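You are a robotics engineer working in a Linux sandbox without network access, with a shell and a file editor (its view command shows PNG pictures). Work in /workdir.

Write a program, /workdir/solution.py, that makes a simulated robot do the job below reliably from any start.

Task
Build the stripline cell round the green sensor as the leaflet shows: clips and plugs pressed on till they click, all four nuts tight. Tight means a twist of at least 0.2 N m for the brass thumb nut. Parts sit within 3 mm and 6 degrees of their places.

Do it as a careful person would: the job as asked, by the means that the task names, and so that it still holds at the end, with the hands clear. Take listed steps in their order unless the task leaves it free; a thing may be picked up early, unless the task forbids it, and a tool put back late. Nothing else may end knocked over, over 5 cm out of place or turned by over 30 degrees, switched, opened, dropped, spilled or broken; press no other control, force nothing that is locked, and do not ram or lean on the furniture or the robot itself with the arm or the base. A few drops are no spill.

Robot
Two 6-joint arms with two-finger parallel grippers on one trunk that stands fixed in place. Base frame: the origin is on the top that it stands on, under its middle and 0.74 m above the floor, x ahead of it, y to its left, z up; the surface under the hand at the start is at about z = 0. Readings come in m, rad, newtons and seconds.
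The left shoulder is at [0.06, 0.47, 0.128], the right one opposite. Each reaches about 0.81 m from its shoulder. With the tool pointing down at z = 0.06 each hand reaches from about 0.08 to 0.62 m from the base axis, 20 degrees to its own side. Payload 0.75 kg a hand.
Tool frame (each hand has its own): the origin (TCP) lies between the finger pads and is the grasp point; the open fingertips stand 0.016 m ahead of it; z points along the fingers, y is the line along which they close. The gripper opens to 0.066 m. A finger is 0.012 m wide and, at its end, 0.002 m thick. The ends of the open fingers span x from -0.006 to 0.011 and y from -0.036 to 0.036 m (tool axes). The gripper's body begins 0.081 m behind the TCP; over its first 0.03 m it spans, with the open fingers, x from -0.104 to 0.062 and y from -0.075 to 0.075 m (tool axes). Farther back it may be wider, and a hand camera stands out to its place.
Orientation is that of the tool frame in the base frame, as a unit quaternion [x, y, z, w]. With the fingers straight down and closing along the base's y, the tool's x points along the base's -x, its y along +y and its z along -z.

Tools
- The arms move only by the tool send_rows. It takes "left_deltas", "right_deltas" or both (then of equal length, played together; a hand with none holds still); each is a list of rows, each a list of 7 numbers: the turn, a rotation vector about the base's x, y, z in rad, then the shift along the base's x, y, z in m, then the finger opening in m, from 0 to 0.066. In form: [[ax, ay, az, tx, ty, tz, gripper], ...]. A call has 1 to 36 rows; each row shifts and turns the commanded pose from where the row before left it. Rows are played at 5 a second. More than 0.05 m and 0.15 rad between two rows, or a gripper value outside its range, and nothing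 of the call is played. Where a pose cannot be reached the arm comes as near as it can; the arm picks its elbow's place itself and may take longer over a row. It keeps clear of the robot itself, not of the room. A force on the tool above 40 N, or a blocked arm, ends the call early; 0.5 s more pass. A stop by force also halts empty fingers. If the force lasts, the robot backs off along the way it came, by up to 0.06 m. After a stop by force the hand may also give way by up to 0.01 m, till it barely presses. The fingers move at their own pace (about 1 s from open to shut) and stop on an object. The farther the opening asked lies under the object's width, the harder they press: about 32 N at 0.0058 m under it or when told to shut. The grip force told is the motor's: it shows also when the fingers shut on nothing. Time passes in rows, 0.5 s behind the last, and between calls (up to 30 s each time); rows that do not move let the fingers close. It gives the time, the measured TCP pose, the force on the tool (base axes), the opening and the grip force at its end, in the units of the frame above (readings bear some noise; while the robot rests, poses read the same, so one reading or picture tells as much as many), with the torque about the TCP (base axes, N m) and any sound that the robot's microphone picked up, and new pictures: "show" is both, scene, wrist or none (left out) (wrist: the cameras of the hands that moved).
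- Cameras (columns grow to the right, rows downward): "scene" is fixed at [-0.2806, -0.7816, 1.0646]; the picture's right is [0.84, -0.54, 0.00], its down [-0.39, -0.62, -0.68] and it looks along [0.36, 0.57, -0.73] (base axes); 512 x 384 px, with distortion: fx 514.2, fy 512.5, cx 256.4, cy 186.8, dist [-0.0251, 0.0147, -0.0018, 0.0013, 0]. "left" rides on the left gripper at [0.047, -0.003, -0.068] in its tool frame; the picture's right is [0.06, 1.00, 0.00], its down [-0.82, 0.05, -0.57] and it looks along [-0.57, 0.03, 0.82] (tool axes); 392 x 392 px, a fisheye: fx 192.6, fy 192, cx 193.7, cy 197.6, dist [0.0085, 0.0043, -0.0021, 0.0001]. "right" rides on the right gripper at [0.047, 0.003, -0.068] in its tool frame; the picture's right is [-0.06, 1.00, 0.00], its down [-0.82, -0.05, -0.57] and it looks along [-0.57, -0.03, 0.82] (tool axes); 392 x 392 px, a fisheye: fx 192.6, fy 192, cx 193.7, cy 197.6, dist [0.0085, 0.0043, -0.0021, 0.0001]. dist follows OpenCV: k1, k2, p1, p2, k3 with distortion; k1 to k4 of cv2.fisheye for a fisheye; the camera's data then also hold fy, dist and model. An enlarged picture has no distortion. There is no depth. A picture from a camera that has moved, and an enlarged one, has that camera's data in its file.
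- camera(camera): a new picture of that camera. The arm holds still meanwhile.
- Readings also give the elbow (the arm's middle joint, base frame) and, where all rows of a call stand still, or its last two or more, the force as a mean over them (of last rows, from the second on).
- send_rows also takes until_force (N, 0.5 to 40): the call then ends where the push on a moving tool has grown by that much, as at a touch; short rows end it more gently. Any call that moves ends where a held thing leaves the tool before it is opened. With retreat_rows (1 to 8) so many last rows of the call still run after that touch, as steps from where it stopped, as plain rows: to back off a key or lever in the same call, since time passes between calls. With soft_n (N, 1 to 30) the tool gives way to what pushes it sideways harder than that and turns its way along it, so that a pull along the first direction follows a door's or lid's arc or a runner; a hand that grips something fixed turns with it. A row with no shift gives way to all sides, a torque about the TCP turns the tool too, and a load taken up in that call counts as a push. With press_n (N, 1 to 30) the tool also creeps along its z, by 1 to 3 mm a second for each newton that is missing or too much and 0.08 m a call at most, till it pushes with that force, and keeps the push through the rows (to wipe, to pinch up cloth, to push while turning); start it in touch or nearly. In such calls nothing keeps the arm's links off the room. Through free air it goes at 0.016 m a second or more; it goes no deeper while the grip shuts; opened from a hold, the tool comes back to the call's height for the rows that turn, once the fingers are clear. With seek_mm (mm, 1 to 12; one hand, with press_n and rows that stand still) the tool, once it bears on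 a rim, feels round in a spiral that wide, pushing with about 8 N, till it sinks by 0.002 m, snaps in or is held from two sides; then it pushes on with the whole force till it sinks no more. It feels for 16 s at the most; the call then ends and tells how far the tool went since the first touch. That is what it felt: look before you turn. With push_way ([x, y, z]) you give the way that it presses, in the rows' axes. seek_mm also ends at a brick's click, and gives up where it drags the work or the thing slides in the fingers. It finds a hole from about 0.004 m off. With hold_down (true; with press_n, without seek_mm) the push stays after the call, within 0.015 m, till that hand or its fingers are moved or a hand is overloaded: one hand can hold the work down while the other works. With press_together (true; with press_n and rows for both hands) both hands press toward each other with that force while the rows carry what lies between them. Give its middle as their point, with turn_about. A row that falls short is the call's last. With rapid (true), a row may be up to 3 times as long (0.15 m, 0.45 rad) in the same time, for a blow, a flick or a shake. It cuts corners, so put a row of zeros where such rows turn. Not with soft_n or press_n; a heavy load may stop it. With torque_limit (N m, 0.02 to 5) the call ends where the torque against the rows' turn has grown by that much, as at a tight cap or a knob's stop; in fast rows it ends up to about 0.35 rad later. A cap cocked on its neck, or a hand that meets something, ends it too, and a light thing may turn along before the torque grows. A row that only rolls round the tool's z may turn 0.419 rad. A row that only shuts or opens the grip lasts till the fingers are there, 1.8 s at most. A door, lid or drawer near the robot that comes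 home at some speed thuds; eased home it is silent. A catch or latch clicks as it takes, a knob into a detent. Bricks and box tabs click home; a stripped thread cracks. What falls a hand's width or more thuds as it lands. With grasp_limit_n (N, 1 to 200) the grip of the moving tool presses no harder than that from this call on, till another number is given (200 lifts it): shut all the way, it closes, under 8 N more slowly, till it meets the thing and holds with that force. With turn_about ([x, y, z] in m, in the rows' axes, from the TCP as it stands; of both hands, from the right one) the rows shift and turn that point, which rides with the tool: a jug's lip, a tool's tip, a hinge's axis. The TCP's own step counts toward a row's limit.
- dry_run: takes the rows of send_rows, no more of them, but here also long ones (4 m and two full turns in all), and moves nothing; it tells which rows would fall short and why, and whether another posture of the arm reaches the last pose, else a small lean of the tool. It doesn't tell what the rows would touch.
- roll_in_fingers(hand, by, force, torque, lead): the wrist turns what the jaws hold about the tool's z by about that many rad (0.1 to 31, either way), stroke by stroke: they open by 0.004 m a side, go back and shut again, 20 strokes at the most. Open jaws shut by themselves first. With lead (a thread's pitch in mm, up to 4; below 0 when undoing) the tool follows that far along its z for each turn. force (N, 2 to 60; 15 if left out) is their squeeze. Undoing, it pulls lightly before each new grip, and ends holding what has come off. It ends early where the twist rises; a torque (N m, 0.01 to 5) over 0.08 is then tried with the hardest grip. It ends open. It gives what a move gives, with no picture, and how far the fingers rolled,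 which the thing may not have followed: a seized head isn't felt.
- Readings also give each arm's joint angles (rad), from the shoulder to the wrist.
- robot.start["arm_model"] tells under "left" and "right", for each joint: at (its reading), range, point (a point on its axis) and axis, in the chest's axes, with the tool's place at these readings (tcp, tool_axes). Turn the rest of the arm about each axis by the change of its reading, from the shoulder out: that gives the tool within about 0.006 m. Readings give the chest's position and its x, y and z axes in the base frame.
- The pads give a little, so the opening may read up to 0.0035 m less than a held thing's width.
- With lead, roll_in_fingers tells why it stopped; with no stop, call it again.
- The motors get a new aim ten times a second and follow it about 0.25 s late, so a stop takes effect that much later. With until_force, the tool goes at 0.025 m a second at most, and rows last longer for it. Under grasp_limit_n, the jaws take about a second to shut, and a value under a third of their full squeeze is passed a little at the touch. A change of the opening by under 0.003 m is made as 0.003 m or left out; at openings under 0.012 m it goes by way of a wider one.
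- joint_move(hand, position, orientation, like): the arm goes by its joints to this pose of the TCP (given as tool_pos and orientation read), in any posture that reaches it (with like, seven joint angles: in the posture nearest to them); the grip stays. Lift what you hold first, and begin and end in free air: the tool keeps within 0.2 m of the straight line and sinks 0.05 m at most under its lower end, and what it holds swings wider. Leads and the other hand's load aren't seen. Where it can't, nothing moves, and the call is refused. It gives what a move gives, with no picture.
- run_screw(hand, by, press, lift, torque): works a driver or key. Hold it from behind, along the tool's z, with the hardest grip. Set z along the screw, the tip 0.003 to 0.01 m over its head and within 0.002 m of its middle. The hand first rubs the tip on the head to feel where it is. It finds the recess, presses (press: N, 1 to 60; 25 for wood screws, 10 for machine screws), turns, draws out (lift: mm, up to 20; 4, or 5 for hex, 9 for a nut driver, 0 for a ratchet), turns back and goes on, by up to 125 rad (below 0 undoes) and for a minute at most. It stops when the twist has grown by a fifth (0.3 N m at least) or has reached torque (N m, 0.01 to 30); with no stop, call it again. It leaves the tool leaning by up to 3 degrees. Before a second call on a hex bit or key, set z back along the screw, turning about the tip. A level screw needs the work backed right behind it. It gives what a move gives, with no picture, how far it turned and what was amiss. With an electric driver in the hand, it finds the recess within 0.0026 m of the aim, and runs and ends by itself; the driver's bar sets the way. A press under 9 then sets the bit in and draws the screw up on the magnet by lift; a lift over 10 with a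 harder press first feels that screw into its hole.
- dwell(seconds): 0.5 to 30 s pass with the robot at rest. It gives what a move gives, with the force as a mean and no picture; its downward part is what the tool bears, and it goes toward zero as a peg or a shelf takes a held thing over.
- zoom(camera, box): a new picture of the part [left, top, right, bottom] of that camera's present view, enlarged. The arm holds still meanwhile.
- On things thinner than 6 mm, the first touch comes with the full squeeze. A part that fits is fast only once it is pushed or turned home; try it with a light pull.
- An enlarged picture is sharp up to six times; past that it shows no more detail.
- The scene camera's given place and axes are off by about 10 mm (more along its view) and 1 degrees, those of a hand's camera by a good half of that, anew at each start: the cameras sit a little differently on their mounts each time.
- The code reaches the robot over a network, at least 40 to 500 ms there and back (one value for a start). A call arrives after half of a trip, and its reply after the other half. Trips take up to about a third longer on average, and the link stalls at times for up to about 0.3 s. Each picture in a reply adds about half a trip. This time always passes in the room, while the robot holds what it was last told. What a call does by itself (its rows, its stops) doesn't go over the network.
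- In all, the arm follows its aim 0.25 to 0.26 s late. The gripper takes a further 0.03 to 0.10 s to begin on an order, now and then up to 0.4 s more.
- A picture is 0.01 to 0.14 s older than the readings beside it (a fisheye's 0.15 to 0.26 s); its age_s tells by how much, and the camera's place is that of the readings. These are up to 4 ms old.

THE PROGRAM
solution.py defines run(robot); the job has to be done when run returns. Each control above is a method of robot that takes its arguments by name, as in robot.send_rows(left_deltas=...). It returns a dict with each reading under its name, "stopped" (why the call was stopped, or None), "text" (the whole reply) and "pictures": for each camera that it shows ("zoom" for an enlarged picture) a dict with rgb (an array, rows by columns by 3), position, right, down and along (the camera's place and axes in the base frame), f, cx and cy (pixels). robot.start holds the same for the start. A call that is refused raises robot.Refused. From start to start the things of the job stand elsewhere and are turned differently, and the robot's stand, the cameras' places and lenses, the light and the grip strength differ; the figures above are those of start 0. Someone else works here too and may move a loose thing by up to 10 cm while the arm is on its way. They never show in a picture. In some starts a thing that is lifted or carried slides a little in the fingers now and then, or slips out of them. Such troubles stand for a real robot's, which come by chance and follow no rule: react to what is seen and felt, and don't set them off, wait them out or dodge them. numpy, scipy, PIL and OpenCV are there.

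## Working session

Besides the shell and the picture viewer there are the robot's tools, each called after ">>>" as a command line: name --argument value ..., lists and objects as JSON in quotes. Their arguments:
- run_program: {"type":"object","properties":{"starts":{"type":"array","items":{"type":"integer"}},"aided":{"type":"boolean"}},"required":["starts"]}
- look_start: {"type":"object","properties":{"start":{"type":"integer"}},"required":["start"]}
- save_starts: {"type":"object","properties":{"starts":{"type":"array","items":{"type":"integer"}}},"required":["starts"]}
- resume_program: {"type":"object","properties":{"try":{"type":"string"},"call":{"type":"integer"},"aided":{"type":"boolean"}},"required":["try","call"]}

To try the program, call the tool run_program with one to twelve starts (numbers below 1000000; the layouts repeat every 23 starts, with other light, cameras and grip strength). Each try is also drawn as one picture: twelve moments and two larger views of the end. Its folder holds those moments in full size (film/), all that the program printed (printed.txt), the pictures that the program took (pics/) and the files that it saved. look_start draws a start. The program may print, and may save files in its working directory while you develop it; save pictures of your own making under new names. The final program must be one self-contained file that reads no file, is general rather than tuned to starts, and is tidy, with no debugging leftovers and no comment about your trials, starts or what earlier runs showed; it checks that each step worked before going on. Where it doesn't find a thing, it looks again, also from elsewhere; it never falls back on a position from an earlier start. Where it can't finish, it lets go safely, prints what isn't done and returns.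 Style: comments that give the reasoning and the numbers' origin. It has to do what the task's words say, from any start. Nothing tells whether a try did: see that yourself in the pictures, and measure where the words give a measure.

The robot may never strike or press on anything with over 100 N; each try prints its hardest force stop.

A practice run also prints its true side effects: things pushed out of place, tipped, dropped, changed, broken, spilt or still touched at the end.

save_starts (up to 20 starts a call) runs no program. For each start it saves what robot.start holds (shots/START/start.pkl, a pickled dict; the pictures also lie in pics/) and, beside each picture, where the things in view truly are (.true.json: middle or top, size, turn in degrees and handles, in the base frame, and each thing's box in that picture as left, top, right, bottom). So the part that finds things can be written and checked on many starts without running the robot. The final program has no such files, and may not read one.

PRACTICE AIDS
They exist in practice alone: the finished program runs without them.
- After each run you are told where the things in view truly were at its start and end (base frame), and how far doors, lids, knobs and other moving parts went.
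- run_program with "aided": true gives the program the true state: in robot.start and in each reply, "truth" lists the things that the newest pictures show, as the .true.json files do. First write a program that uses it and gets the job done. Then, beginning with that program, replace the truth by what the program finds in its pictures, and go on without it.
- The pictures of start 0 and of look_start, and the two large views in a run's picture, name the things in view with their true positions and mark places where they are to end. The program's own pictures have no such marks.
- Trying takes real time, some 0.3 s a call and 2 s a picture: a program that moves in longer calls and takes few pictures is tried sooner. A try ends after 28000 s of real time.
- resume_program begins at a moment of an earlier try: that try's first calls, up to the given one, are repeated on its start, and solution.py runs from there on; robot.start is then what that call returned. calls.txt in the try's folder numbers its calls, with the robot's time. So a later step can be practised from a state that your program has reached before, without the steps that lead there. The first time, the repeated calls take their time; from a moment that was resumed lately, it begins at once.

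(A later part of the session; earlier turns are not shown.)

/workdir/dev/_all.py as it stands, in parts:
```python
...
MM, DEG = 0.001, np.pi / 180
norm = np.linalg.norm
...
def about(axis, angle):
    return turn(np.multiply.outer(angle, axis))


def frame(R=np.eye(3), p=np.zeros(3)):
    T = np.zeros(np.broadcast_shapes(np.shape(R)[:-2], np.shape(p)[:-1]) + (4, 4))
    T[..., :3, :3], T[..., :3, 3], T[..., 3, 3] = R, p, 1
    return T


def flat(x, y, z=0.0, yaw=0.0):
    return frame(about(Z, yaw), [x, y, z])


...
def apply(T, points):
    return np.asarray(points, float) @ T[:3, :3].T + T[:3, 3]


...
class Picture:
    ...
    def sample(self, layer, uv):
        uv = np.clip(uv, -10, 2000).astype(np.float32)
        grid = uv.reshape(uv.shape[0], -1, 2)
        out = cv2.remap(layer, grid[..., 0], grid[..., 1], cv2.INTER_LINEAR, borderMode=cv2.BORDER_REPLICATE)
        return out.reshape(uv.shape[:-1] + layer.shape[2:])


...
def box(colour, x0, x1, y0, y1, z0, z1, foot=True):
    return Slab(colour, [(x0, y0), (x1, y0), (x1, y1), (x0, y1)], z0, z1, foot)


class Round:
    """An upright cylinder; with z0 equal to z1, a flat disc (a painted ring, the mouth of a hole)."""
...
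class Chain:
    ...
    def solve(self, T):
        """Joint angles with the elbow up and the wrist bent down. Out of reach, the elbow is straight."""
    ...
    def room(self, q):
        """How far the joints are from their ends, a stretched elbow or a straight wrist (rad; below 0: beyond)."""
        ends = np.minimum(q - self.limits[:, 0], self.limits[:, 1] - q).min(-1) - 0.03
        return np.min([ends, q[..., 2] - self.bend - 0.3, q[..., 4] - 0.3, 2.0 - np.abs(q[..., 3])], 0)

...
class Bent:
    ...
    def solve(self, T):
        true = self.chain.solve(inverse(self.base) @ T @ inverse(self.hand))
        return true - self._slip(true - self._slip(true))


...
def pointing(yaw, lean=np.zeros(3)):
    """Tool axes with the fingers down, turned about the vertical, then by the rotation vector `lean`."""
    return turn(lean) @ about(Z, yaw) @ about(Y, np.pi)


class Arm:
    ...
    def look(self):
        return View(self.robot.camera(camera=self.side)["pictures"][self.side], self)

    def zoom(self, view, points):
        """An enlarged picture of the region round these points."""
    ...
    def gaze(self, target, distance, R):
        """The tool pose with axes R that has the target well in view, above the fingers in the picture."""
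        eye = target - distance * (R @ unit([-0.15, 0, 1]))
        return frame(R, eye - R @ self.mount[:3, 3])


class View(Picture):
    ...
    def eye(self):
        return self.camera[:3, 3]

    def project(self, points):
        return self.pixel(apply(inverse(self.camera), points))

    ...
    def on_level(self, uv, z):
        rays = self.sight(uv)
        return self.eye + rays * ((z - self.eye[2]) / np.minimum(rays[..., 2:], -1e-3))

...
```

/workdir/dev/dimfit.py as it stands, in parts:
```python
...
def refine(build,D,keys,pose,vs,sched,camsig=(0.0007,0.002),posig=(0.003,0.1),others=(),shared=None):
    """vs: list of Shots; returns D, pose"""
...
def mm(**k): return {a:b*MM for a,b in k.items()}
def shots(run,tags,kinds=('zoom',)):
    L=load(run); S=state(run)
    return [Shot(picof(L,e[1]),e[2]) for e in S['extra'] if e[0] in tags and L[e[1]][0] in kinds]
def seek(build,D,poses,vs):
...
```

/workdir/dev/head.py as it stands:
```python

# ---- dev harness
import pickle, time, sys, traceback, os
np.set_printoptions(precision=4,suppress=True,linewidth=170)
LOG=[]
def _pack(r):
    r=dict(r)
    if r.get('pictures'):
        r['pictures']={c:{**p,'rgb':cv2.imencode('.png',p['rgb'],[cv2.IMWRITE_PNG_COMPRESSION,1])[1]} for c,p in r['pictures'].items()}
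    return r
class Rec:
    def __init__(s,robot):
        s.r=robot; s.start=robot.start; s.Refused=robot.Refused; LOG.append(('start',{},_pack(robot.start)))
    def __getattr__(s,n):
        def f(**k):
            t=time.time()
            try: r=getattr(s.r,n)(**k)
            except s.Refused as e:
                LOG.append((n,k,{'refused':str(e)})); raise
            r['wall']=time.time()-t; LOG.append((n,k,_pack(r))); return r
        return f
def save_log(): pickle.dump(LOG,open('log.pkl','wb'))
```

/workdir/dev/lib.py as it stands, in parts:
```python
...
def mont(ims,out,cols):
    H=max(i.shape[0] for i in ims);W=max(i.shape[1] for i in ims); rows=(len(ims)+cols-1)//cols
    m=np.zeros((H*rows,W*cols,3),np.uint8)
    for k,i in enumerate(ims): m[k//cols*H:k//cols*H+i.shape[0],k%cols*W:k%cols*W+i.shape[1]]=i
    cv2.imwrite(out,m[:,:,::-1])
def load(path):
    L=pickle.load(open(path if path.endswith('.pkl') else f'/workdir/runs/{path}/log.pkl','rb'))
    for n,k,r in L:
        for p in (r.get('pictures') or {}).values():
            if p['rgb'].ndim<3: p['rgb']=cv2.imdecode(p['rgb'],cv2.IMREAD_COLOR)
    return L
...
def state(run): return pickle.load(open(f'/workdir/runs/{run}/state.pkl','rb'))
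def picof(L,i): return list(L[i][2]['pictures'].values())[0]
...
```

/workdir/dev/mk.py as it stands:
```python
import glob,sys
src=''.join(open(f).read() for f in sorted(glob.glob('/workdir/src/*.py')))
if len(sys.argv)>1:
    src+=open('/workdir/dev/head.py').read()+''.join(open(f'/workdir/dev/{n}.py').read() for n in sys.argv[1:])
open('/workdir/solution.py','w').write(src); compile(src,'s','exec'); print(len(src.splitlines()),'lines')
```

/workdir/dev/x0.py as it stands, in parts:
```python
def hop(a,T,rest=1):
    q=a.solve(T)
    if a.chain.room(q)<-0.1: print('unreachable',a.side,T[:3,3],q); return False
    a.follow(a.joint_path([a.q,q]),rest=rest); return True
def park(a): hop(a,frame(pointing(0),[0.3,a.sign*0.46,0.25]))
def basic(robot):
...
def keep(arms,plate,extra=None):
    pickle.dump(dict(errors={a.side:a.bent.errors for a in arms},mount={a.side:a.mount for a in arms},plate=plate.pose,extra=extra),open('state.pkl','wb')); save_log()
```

View /workdir/tmp/a.png

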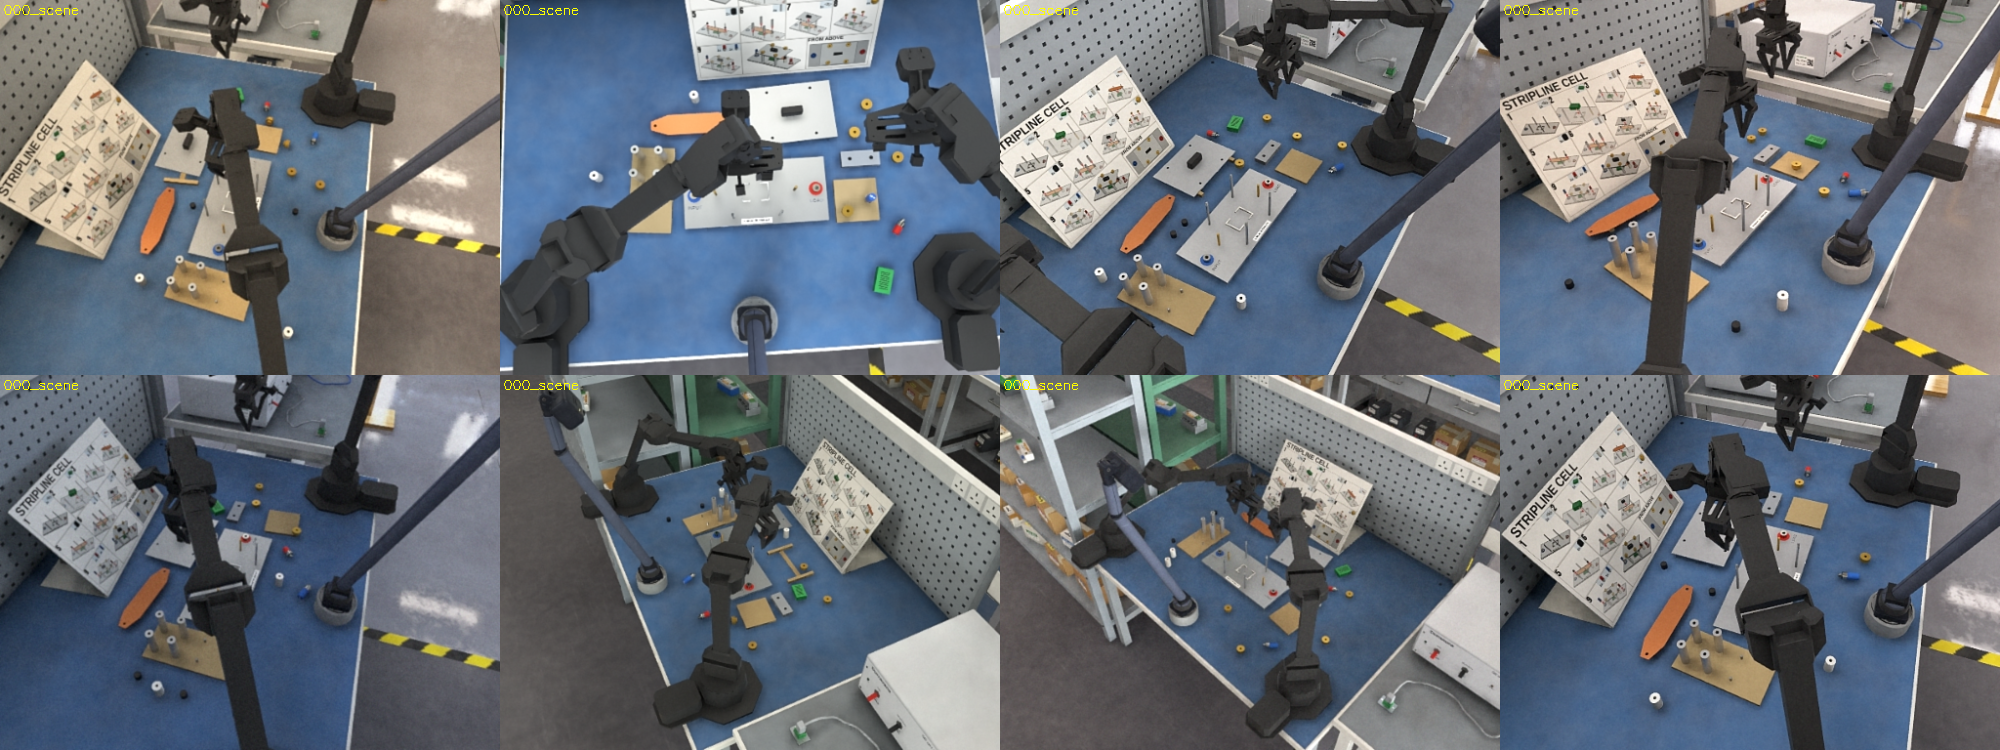

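View /workdir/runs/009_start5/film.png

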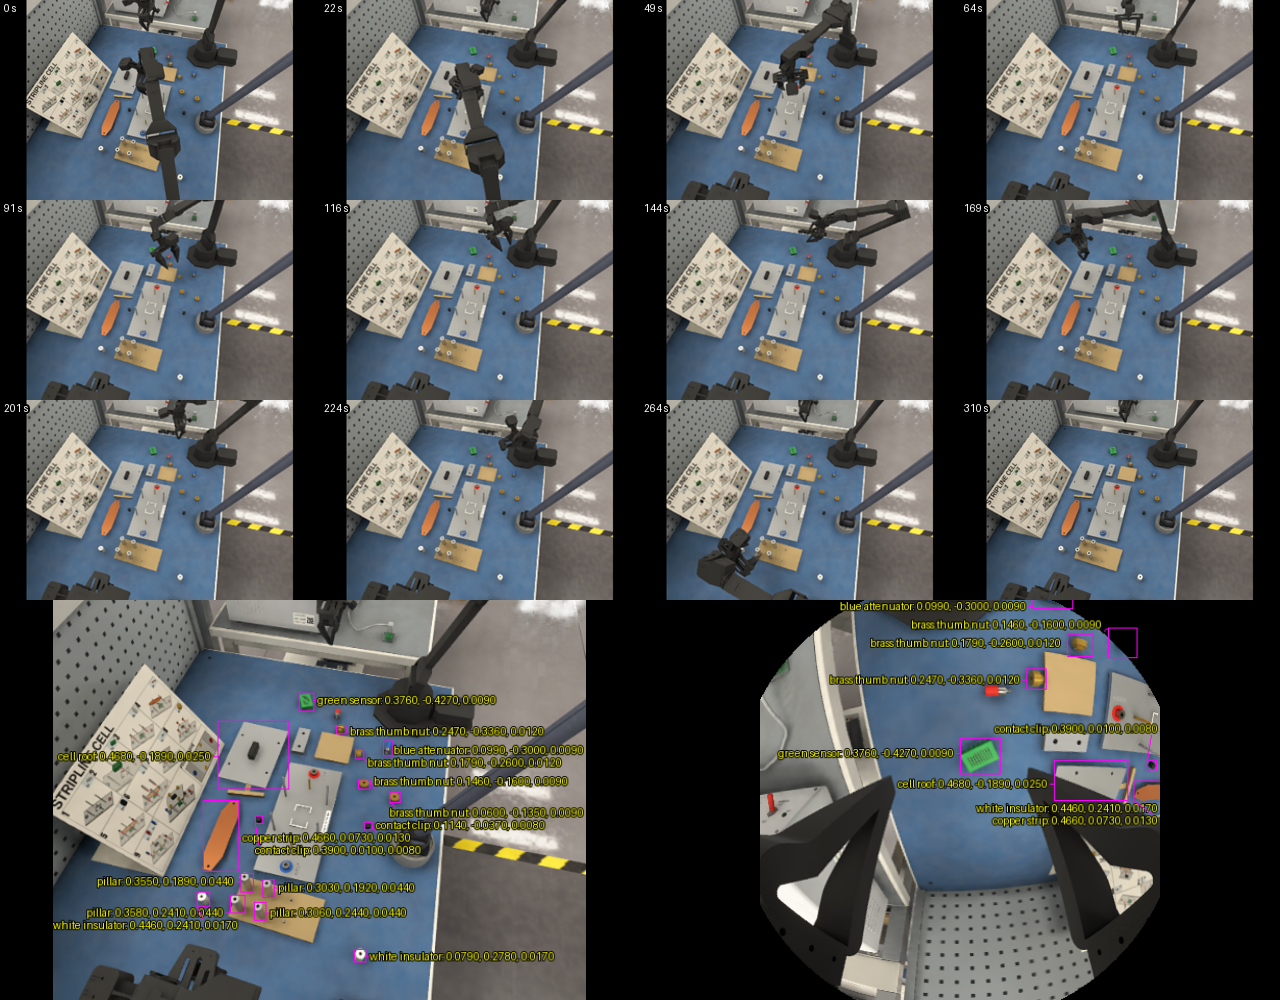

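```bash
cd /workdir/dev; cat > t4.py <<'EOF'
from dimfit import *
def plate(D):
    t=0.008; S=[box('plate',-D['W'],D['W'],-D['L'],D['L'],D['z0'],t)]
    for s,c in((1,'blue'),(-1,'red')):
        S+=[Round(c,D['ring'],D['rz'],D['rz'],0,s*D['jack']),Round('steel',D['jr'],t,D['jh'],0,s*D['jack'],rims=(False,True)),Round('black',D['bore'],D['jh']+1e-4,D['jh']+1e-4,0,s*D['jack']),
            Round('brass',D['pr'],t,D['ph'],0,s*0.09,rims=(True,False)),Round('brass',D['pr2'],D['ph2'],D['ph2'],0,s*0.09)]
        a,b=sorted((s*D['ny'],s*(D['ny']+D['nw'])))
        S.append(box('white',-D['nx']-D['nw'],D['nx']+D['nw'],a,b,t,D['nh']))
        for u in(1,-1):
            S+=[Round('steel',D['sr'],t,D['sh'],u*0.056,s*0.052,rims=(True,False)),Round('steel',D['sr2'],D['sh2'],D['sh2'],u*0.056,s*0.052)]
            a,b=sorted((s*D['ng'],s*D['ny'])); c0,c1=sorted((u*D['nx'],u*(D['nx']+D['nw'])))
            S.append(box('white',c0,c1,a,b,t,D['nh']))
    return S
D=mm(W=75,L=165,z0=-1,ring=15.5,rz=8.4,jack=140,jr=9,jh=20,bore=3.5,pr=2.5,ph=52,pr2=1.5,ph2=53,ny=29,nw=3,nx=19,nh=13,ng=12,sr=3,sh=94.5,sr2=1.8,sh2=96)
vs=shots('008_start5',['jack','pin','stud','nest'],('zoom','camera')); S=state('008_start5')
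for v in vs:
    if v.model=='fisheye': v.rgb=v.rgb
p,ims=refine(plate,D,list(D),S['plate'],vs,[10,8,6,4,4,3,3,2,2,1.5,1.5,1.5],camsig=(0.001,0.003),posig=(0.0001,0.001))
print({k:round(float(v)*1000,2) for k,v in D.items()})
mont(ims[1::2],'../tmp/a.png',4)
EOF
python t4.py | tail -1
cat > x3.py <<'EOF'
def run(robot):
    R,arms,plate,cal=basic(robot); shots=[]
    try:
        for a in arms:
            s=a.sign
            for p,lean in(((0.42,0.22,0.24),-15),((0.30,0.22,0.24),0),((0.15,0.19,0.22),20)):
                hop(a,frame(pointing(0,Y*lean*DEG),np.array(p)*[1,s,1])); v=a.look(); shots.append((a.side,len(LOG)-1,v.camera,v.tool,v.width))
            hop(a,frame(pointing(0),[0.36,0.3*s,0.22])); park(a)
        print([r['stopped'] for n,k,r in LOG if r.get('stopped')])
    finally: keep(arms,plate,shots)
EOF
sed -i 's/\[0.3,a.sign\*0.46,0.25\]/[0.38,a.sign*0.44,0.24]/; s/; print(a.side,round(f\[2\],2).*$//' x0.py; cd ..; python dev/mk.py x0 x3
```

```text
{'W': 74.78, 'L': 164.86, 'z0': 0.52, 'ring': 15.94, 'rz': 8.88, 'jack': 140.02, 'jr': 8.96, 'jh': 20.56, 'bore': 4.01, 'pr': 2.88, 'ph': 52.0, 'pr2': 2.96, 'ph2': 52.85, 'ny': 31.07, 'nw': -0.11, 'nx': 22.01, 'nh': 12.7, 'ng': 13.37, 'sr': 2.91, 'sh': 94.5, 'sr2': 2.83, 'sh2': 95.47}
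838 lines
```

View /workdir/tmp/a.png

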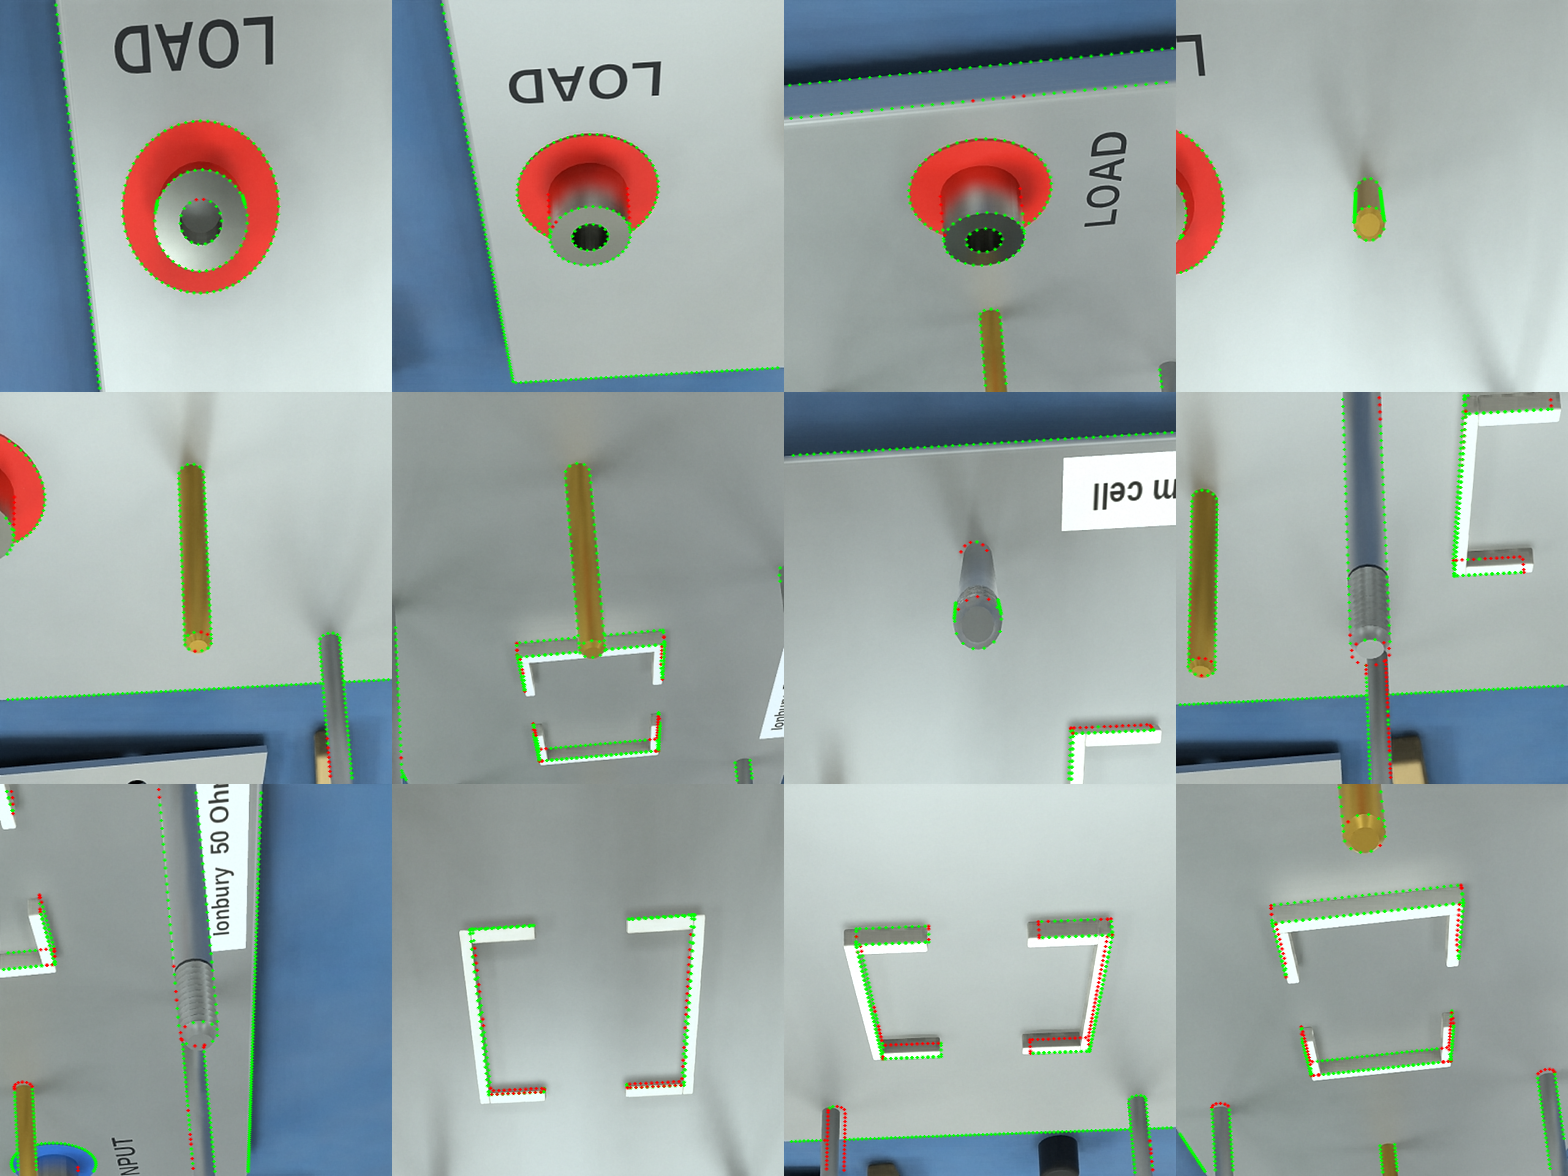

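```bash
cd /workdir/dev; cat >> t4.py <<'EOF'
nv=[v for v in vs if v.model!='fisheye'][9:12]
for z in(0.012,0.013,0.014):
  for v in nv:
    g=np.mgrid[-30:30:0.1,-40:40:0.1].transpose(1,2,0)*MM; P=apply(p,np.dstack([g,np.full(g.shape[:2],z)]))
    im=v.sample(v.rgb,v.project(P)).min(2)>225
    def runs(b,o): d=np.flatnonzero(np.diff(b.astype(int))); return np.round(d*0.1+0.05+o,1)
    print(z,'y',runs(im[300],-40),'x',runs(im[:,600],-30),'arm',runs(im[95],-40)[[0,1,-2,-1]] if len(runs(im[95],-40))>3 else '')
EOF
python t4.py | tail -9
```

```text
0.012 y [-34.  -31.2  31.2  33.8] x [-21.5 -19.   22.   24.8] arm [-34.  -31.4  31.2  33.8]
0.012 y [-34.2 -31.2  28.2  31.2] x [-21.2 -18.3  20.5  23. ] arm [-34.2 -14.   10.8  31. ]
0.012 y [-30.  -27.4  32.2  34.8] x [-22.  -19.3  19.2  21.8] arm [-30. -10.  15.  35.]
0.013 y [-34.  -31.2  31.   33.8] x [-21.6 -19.   21.8  24.5] arm [-33.8 -31.2  31.2  33.7]
0.013 y [-33.8 -31.   28.   31. ] x [-22.2 -19.4  19.2  21.8] arm [-34.  -14.   10.6  30.8]
0.013 y [-31.2 -28.4  30.7  33.2] x [-21.8 -19.2  19.   21.6] arm [-31.  -11.3  13.5  33.3]
0.014 y [-33.8 -31.   30.8  33.6] x [-21.6 -19.   21.5  24.2] arm [-33.6 -31.   31.   33.6]
0.014 y [-33.6 -30.8  27.8  30.7] x [-23.2 -20.4  17.8  20.4] arm [-33.8 -30.8  27.7  30.7]
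0.014 y [-32.2 -29.6  29.   31.6] x [-21.6 -19.   19.   21.5] arm [-32.2 -12.6  12.   31.8]
```

>>> run_program --starts '[0,2,6,13]'

```text
start 0: the program ran to its end; ended at 71 s after 39 calls; force stops 0; side effects: none; picture: runs/010_start0/film.png
truly, at the start (base frame, m): pillar middle [0.289, 0.239, 0.044], turned 175.0 degrees; pillar middle [0.285, 0.188, 0.044], turned 175.0 degrees; pillar middle [0.237, 0.244, 0.044], turned 175.0 degrees; pillar middle [0.233, 0.192, 0.044], turned 175.0 degrees; white insulator middle [0.039, 0.205, 0.017], turned 103.0 degrees; white insulator middle [0.308, 0.131, 0.017], turned -150.0 degrees; green sensor middle [0.3, -0.399, 0.009], turned 24.0 degrees; copper strip middle [0.377, 0.123, 0.013], turned -83.0 degrees; cell roof middle [0.4, -0.018, 0.026], turned -84.0 degrees; brass thumb nut middle [0.055, -0.185, 0.009], turned -105.0 degrees; brass thumb nut middle [-0.076, -0.226, 0.009], turned -40.0 degrees; brass thumb nut middle [0.023, -0.124, 0.009], turned 72.0 degrees; brass thumb nut middle [0.334, -0.255, 0.009], turned -67.0 degrees; contact clip middle [0.343, 0.274, 0.008], turned 41.0 degrees; contact clip middle [0.301, 0.316, 0.008], turned 143.0 degrees; blue attenuator middle [0.419, -0.245, 0.009], turned -146.0 degrees
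truly, at the end (base frame, m): pillar middle [0.289, 0.239, 0.044], turned 175.0 degrees; pillar middle [0.285, 0.188, 0.044], turned 175.0 degrees; pillar middle [0.237, 0.244, 0.044], turned 175.0 degrees; pillar middle [0.233, 0.192, 0.044], turned 175.0 degrees; white insulator middle [0.039, 0.205, 0.017], turned 103.0 degrees; white insulator middle [0.308, 0.131, 0.017], turned -150.0 degrees; green sensor middle [0.3, -0.399, 0.009], turned 24.0 degrees; copper strip middle [0.377, 0.123, 0.013], turned -83.0 degrees; cell roof middle [0.4, -0.018, 0.026], turned -84.0 degrees; brass thumb nut middle [0.055, -0.185, 0.009], turned -105.0 degrees; brass thumb nut middle [-0.076, -0.226, 0.009], turned -40.0 degrees; brass thumb nut middle [0.023, -0.124, 0.009], turned 72.0 degrees; brass thumb nut middle [0.334, -0.255, 0.009], turned -67.0 degrees; contact clip middle [0.343, 0.274, 0.008], turned 41.0 degrees; contact clip middle [0.301, 0.316, 0.008], turned 143.0 degrees; blue attenuator middle [0.419, -0.245, 0.009], turned -146.0 degrees
no plate left 0
no plate left 1
no plate left 2
no plate left 3
[]

start 2: the program ran to its end; ended at 72 s after 39 calls; force stops 0; side effects: none; picture: runs/010_start2/film.png
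truly, at the start (base frame, m): pillar middle [0.383, 0.279, 0.044], turned -174.0 degrees; pillar middle [0.389, 0.228, 0.044], turned -174.0 degrees; pillar middle [0.332, 0.274, 0.044], turned -174.0 degrees; pillar middle [0.337, 0.222, 0.044], turned -174.0 degrees; white insulator middle [0.157, 0.169, 0.017], turned -71.0 degrees; white insulator middle [0.466, 0.285, 0.017], turned 24.0 degrees; green sensor middle [0.498, -0.322, 0.009], turned -76.0 degrees; copper strip middle [0.474, 0.108, 0.013], turned -87.0 degrees; cell roof middle [0.498, -0.117, 0.026], turned 91.0 degrees; brass thumb nut middle [0.427, -0.392, 0.009], turned 47.0 degrees; brass thumb nut middle [0.309, -0.367, 0.009], turned 64.0 degrees; brass thumb nut middle [0.393, -0.185, 0.009], turned -63.0 degrees; brass thumb nut middle [0.178, -0.4, 0.009], turned 73.0 degrees; contact clip middle [0.402, 0.101, 0.008], turned 120.0 degrees; contact clip middle [0.401, 0.058, 0.008], turned -167.0 degrees; blue attenuator middle [0.156, -0.31, 0.009], turned -115.0 degrees
truly, at the end (base frame, m): pillar middle [0.383, 0.279, 0.044], turned -174.0 degrees; pillar middle [0.389, 0.228, 0.044], turned -174.0 degrees; pillar middle [0.332, 0.274, 0.044], turned -174.0 degrees; pillar middle [0.337, 0.222, 0.044], turned -174.0 degrees; white insulator middle [0.157, 0.169, 0.017], turned -71.0 degrees; white insulator middle [0.466, 0.285, 0.017], turned 24.0 degrees; green sensor middle [0.498, -0.322, 0.009], turned -76.0 degrees; copper strip middle [0.474, 0.108, 0.013], turned -87.0 degrees; cell roof middle [0.498, -0.117, 0.026], turned 91.0 degrees; brass thumb nut middle [0.427, -0.392, 0.009], turned 47.0 degrees; brass thumb nut middle [0.309, -0.367, 0.009], turned 64.0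 degrees; brass thumb nut middle [0.393, -0.185, 0.009], turned -63.0 degrees; brass thumb nut middle [0.178, -0.4, 0.009], turned 73.0 degrees; contact clip middle [0.402, 0.101, 0.008], turned 120.0 degrees; contact clip middle [0.401, 0.058, 0.008], turned -167.0 degrees; blue attenuator middle [0.156, -0.31, 0.009], turned -115.0 degrees
[]

start 6: the program ran to its end; ended at 74 s after 39 calls; force stops 0; side effects: none; picture: runs/010_start6/film.png
truly, at the start (base frame, m): pillar middle [0.379, 0.249, 0.044], turned -177.0 degrees; pillar middle [0.382, 0.198, 0.044], turned -177.0 degrees; pillar middle [0.327, 0.247, 0.044], turned -177.0 degrees; pillar middle [0.33, 0.195, 0.044], turned -177.0 degrees; white insulator middle [0.398, 0.34, 0.017], turned -78.0 degrees; white insulator middle [0.52, 0.018, 0.017], turned -165.0 degrees; green sensor middle [0.426, -0.249, 0.009], turned -101.0 degrees; copper strip middle [0.457, 0.115, 0.013], turned -90.0 degrees; cell roof middle [0.502, 0.156, 0.024], turned 88.0 degrees; brass thumb nut middle [0.496, -0.156, 0.009], turned 24.0 degrees; brass thumb nut middle [0.194, -0.379, 0.009], turned -22.0 degrees; brass thumb nut middle [0.492, -0.319, 0.009], turned 71.0 degrees; brass thumb nut middle [0.183, -0.268, 0.012], turned -103.0 degrees; contact clip middle [0.153, 0.285, 0.008], turned 3.0 degrees; contact clip middle [0.3, 0.307, 0.008], turned 179.0 degrees; blue attenuator middle [0.119, -0.037, 0.009], turned -159.0 degrees
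truly, at the end (base frame, m): pillar middle [0.379, 0.249, 0.044], turned -177.0 degrees; pillar middle [0.382, 0.198, 0.044], turned -177.0 degrees; pillar middle [0.327, 0.247, 0.044], turned -177.0 degrees; pillar middle [0.33, 0.195, 0.044], turned -177.0 degrees; white insulator middle [0.398, 0.34, 0.017], turned -78.0 degrees; white insulator middle [0.52, 0.018, 0.017], turned -165.0 degrees; green sensor middle [0.426, -0.249, 0.009], turned -101.0 degrees; copper strip middle [0.457, 0.115, 0.013], turned -90.0 degrees; cell roof middle [0.502, 0.156, 0.024], turned 88.0 degrees; brass thumb nut middle [0.496, -0.156, 0.009], turned 24.0 degrees; brass thumb nut middle [0.194, -0.379, 0.009], turned -22.0 degrees; brass thumb nut middle [0.492, -0.319, 0.009], turned 71.0 degrees; brass thumb nut middle [0.183, -0.268, 0.012], turned -103.0 degrees; contact clip middle [0.153, 0.285, 0.008], turned 3.0 degrees; contact clip middle [0.3, 0.307, 0.008], turned 179.0 degrees; blue attenuator middle [0.119, -0.037, 0.009], turned -159.0 degrees
[]

start 13: the program ran to its end; ended at 72 s after 39 calls; force stops 0; side effects: none; picture: runs/010_start13/film.png
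truly, at the start (base frame, m): pillar middle [0.363, 0.301, 0.044], turned -162.0 degrees; pillar middle [0.378, 0.251, 0.044], turned -162.0 degrees; pillar middle [0.313, 0.285, 0.044], turned -162.0 degrees; pillar middle [0.329, 0.236, 0.044], turned -162.0 degrees; white insulator middle [0.531, 0.127, 0.017], turned 76.0 degrees; white insulator middle [0.068, 0.224, 0.017], turned 32.0 degrees; green sensor middle [0.072, -0.327, 0.009], turned -89.0 degrees; copper strip middle [0.457, 0.115, 0.013], turned -90.0 degrees; cell roof middle [0.478, -0.075, 0.023], turned 178.0 degrees; brass thumb nut middle [0.114, -0.195, 0.009], turned 111.0 degrees; brass thumb nut middle [0.374, -0.391, 0.009], turned -143.0 degrees; brass thumb nut middle [0.299, -0.361, 0.009], turned -11.0 degrees; brass thumb nut middle [0.214, -0.399, 0.009], turned -2.0 degrees; contact clip middle [0.254, 0.31, 0.008], turned 23.0 degrees; contact clip middle [0.06, 0.061, 0.008], turned 102.0 degrees; blue attenuator middle [0.465, -0.315, 0.009], turned -89.0 degrees
truly, at the end (base frame, m): pillar middle [0.363, 0.301, 0.044], turned -162.0 degrees; pillar middle [0.378, 0.251, 0.044], turned -162.0 degrees; pillar middle [0.313, 0.285, 0.044], turned -162.0 degrees; pillar middle [0.329, 0.236, 0.044], turned -162.0 degrees; white insulator middle [0.531, 0.127, 0.017], turned 76.0 degrees; white insulator middle [0.068, 0.224, 0.017], turned 32.0 degrees; green sensor middle [0.072, -0.327, 0.009], turned -89.0 degrees; copper strip middle [0.457, 0.115, 0.013], turned -90.0 degrees; cell roof middle [0.478, -0.075, 0.023], turned 178.0 degrees; brass thumb nut middle [0.114, -0.195, 0.009], turned 111.0 degrees; brass thumb nut middle [0.374, -0.391, 0.009], turned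 -143.0 degrees; brass thumb nut middle [0.299, -0.361, 0.009], turned -11.0 degrees; brass thumb nut middle [0.214, -0.399, 0.009], turned -2.0 degrees; contact clip middle [0.254, 0.31, 0.008], turned 23.0 degrees; contact clip middle [0.06, 0.061, 0.008], turned 102.0 degrees; blue attenuator middle [0.465, -0.315, 0.009], turned -89.0 degrees
[]
```

```bash
cd /workdir/dev
cat > t3.py <<'EOF'
from lib import *
ims=[]
for r in('010_start0',):
    L=load(r); ims+=[picof(L,i)['rgb'] for i in range(1,len(L)) if L[i][0]=='camera']
mont(ims,'../tmp/a.png',4)
EOF
python t3.py
```

```text
(no output)
```

View /workdir/tmp/a.png

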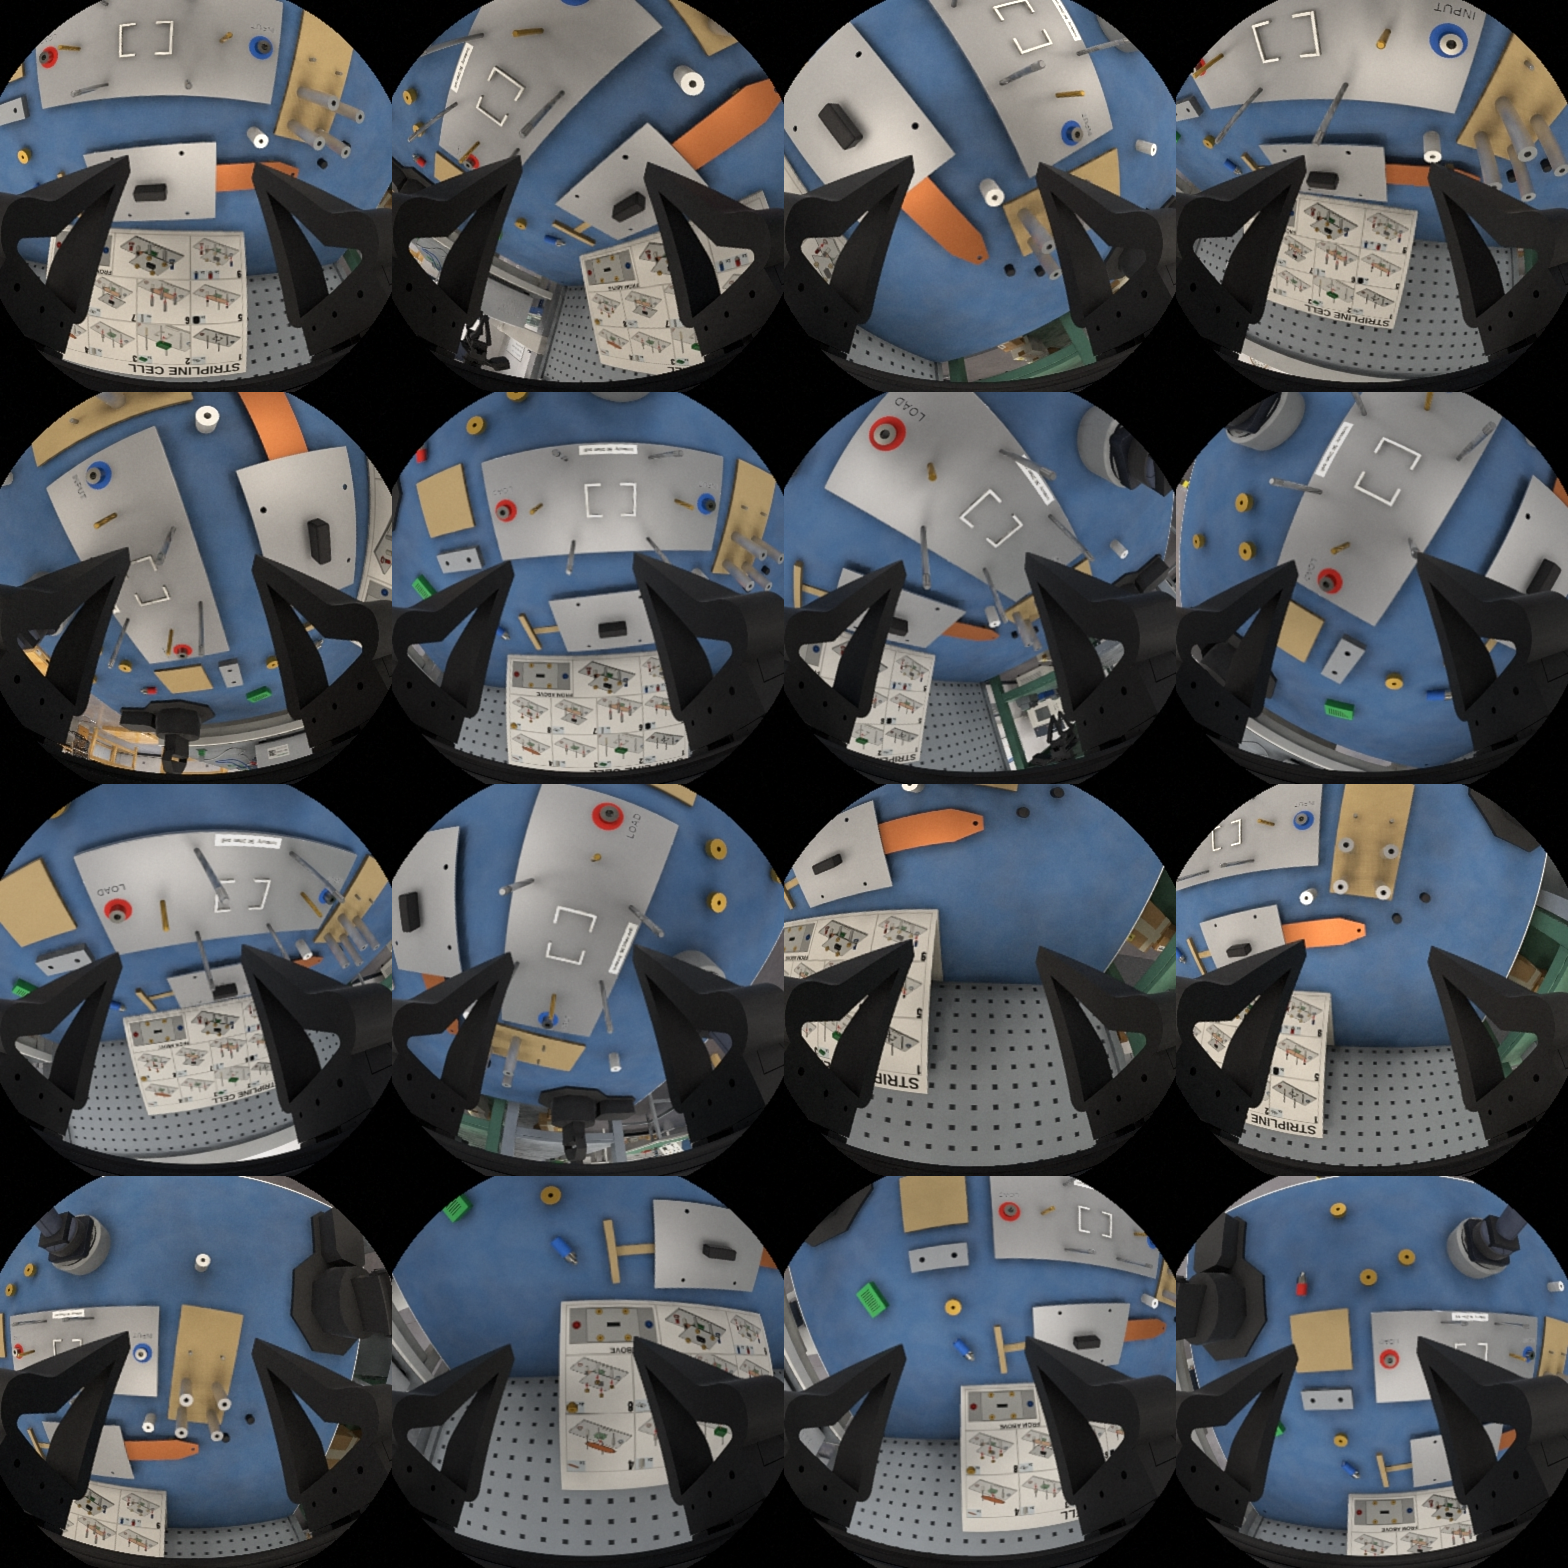

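```bash
cd /workdir/dev
cat > x4.py <<'EOF'
def run(robot):
    R,arms,plate,cal=basic(robot); L,Rt=arms; shots=[]
    def snap(a,tag,pts,r):
        v=a.look(); shots.append((tag,len(LOG)-1,v.camera,pts,r))
        z=a.zoom(v,np.array(pts)+r*np.r_[np.eye(3),-np.eye(3)]); shots.append((tag,len(LOG)-1,z.camera,pts,r))
    try:
        for a,tag,p,r,views in((L,'clip',[0.254,0.31,0.008],0.016,((0,5),(23,45),(203,40),(113,40),(-67,40))),(L,'clip2',[0.06,0.061,0.008],0.016,((180,30),(200,45),(-110,40),(-150,35))),
                               (Rt,'easel',[0.6,-0.05,0.1],0.25,((0,50),(40,55),(-10,70)))):
            for yaw,lean in views:
                T=a.gaze(np.array(p),0.45 if r>0.1 else 0.25,pointing(yaw*DEG,-lean*DEG*about(Z,yaw*DEG)@Y)); q=a.solve(T)
                if a.chain.room(q)<0 or (a is L and q[1]<-0.3) or norm(T[:2,3])<0.12 or T[2,3]<0.115: print('skip',tag,yaw,q[1].round(2),T[:3,3]); continue
                hop(a,frame(pointing(0),[0.38,a.sign*0.2,0.22])); hop(a,T,rest=2); snap(a,tag,p,r)
            hop(a,frame(pointing(0),[0.38,a.sign*0.2,0.22])); park(a)
        print([r['stopped'] for n,k,r in LOG if r.get('stopped')])
    finally: keep(arms,plate,shots)
EOF
cat > t5.py <<'EOF'
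from dimfit import *
R='009_start5'; sch=[10,8,6,4,4,3,2,2]; ims=[]
def sensor(D): return [box('green',-D['w'],D['w'],-D['L'],D['L'],0,0.018)]+[box('black',-D['sl'],D['sl'],(k-3.5)*D['p']-D['sw'],(k-3.5)*D['p']+D['sw'],0.018,0.0181,foot=False) for k in range(8)]
D=mm(w=17.5,L=27.5,sl=11,p=5,sw=0.9); vs=shots(R,['sensor'])
p=seek(lambda D:sensor(D)[:1],D,[flat(0.376+dx,-0.427+dy,-0.003,25*DEG) for dx in(-.004,0,.004) for dy in(-.004,0,.004)],vs)
p,_=refine(lambda D:sensor(D)[:1],D,['w','L'],p,vs,sch); p,i=refine(sensor,D,list(D),p,vs,[3,3,2,2,2]); ims+=i[:3]
plug=lambda D:[Round('steel',0.003,-D['p'],0),Round('steel',D['cr'],0,D['ch']),Round('red',D['r'],D['ch'],D['h'])]
D=mm(p=8.5,cr=9.4,ch=11,r=8.3,h=30); vs=shots(R,['red'])
c=vs[0]; m=(c.rgb[...,0].astype(int)-c.rgb[...,1]>70); at=c.on_level(np.argwhere(m).mean(0)[::-1],0.007)
p=seek(plug,D,[frame(about(Z,a)@about(Y,np.pi/2),at)@flat(0,0,-0.02) for a in np.arange(16)*np.pi/8],vs); p,i=refine(plug,D,list(D),p,vs,[6,4,3,2,2]); ims+=i[:3]
mont(ims,'../tmp/b.png',6)
EOF
python t5.py | sed 's/np.float64//g'; cd ..; python dev/mk.py x0 x4
```

```text
{'w': (17.53), 'L': (27.79)} [ 0.3731 -0.4259 -0.0044] [-0.029 -0.01   1.   ] [(0.64), (0.62), (0.74), (0.66)]
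{'w': (17.77), 'L': (27.77), 'sl': (10.11), 'p': (5.39), 'sw': (1.08)} [ 0.3733 -0.4264 -0.0051] [-0.006 -0.007  1.   ] [(0.5), (0.43), (0.54), (0.49)]
{'p': (7.93), 'cr': (8.83), 'ch': (11.02), 'r': (8.24), 'h': (29.73)} [ 0.265  -0.3851  0.0091] [ 0.045 -0.995 -0.086] [(0.78), (0.74), (0.77)]
843 lines
```

>>> run_program --starts '[13]'

```text
start 13: the program ran to its end; ended at 158 s after 65 calls; force stops 0; side effects: none; picture: runs/011_start13/film.png
truly, at the start (base frame, m): pillar middle [0.363, 0.301, 0.044], turned -162.0 degrees; pillar middle [0.378, 0.251, 0.044], turned -162.0 degrees; pillar middle [0.313, 0.285, 0.044], turned -162.0 degrees; pillar middle [0.329, 0.236, 0.044], turned -162.0 degrees; white insulator middle [0.531, 0.127, 0.017], turned 76.0 degrees; white insulator middle [0.068, 0.224, 0.017], turned 32.0 degrees; green sensor middle [0.072, -0.327, 0.009], turned -89.0 degrees; copper strip middle [0.457, 0.115, 0.013], turned -90.0 degrees; cell roof middle [0.478, -0.075, 0.023], turned 178.0 degrees; brass thumb nut middle [0.114, -0.195, 0.009], turned 111.0 degrees; brass thumb nut middle [0.374, -0.391, 0.009], turned -143.0 degrees; brass thumb nut middle [0.299, -0.361, 0.009], turned -11.0 degrees; brass thumb nut middle [0.214, -0.399, 0.009], turned -2.0 degrees; contact clip middle [0.254, 0.31, 0.008], turned 23.0 degrees; contact clip middle [0.06, 0.061, 0.008], turned 102.0 degrees; blue attenuator middle [0.465, -0.315, 0.009], turned -89.0 degrees
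truly, at the end (base frame, m): pillar middle [0.363, 0.301, 0.044], turned -162.0 degrees; pillar middle [0.378, 0.251, 0.044], turned -162.0 degrees; pillar middle [0.313, 0.285, 0.044], turned -162.0 degrees; pillar middle [0.329, 0.236, 0.044], turned -162.0 degrees; white insulator middle [0.531, 0.127, 0.017], turned 76.0 degrees; white insulator middle [0.068, 0.224, 0.017], turned 32.0 degrees; green sensor middle [0.072, -0.327, 0.009], turned -89.0 degrees; copper strip middle [0.457, 0.115, 0.013], turned -90.0 degrees; cell roof middle [0.478, -0.075, 0.023], turned 178.0 degrees; brass thumb nut middle [0.114, -0.195, 0.009], turned 111.0 degrees; brass thumb nut middle [0.374, -0.391, 0.009], turned -143.0 degrees; brass thumb nut middle [0.299, -0.361, 0.009], turned -11.0 degrees; brass thumb nut middle [0.214, -0.399, 0.009], turned -2.0 degrees; contact clip middle [0.254, 0.31, 0.008], turned 23.0 degrees; contact clip middle [0.06, 0.061, 0.008], turned 102.0 degrees; blue attenuator middle [0.465, -0.315, 0.009], turned -89.0 degrees
skip clip 0 -0.42 [0.2443 0.3101 0.1889]
skip clip -67 -0.8 [0.2104 0.4128 0.1506]
skip clip2 -110 -0.45 [0.0983 0.1659 0.1506]
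[]
```

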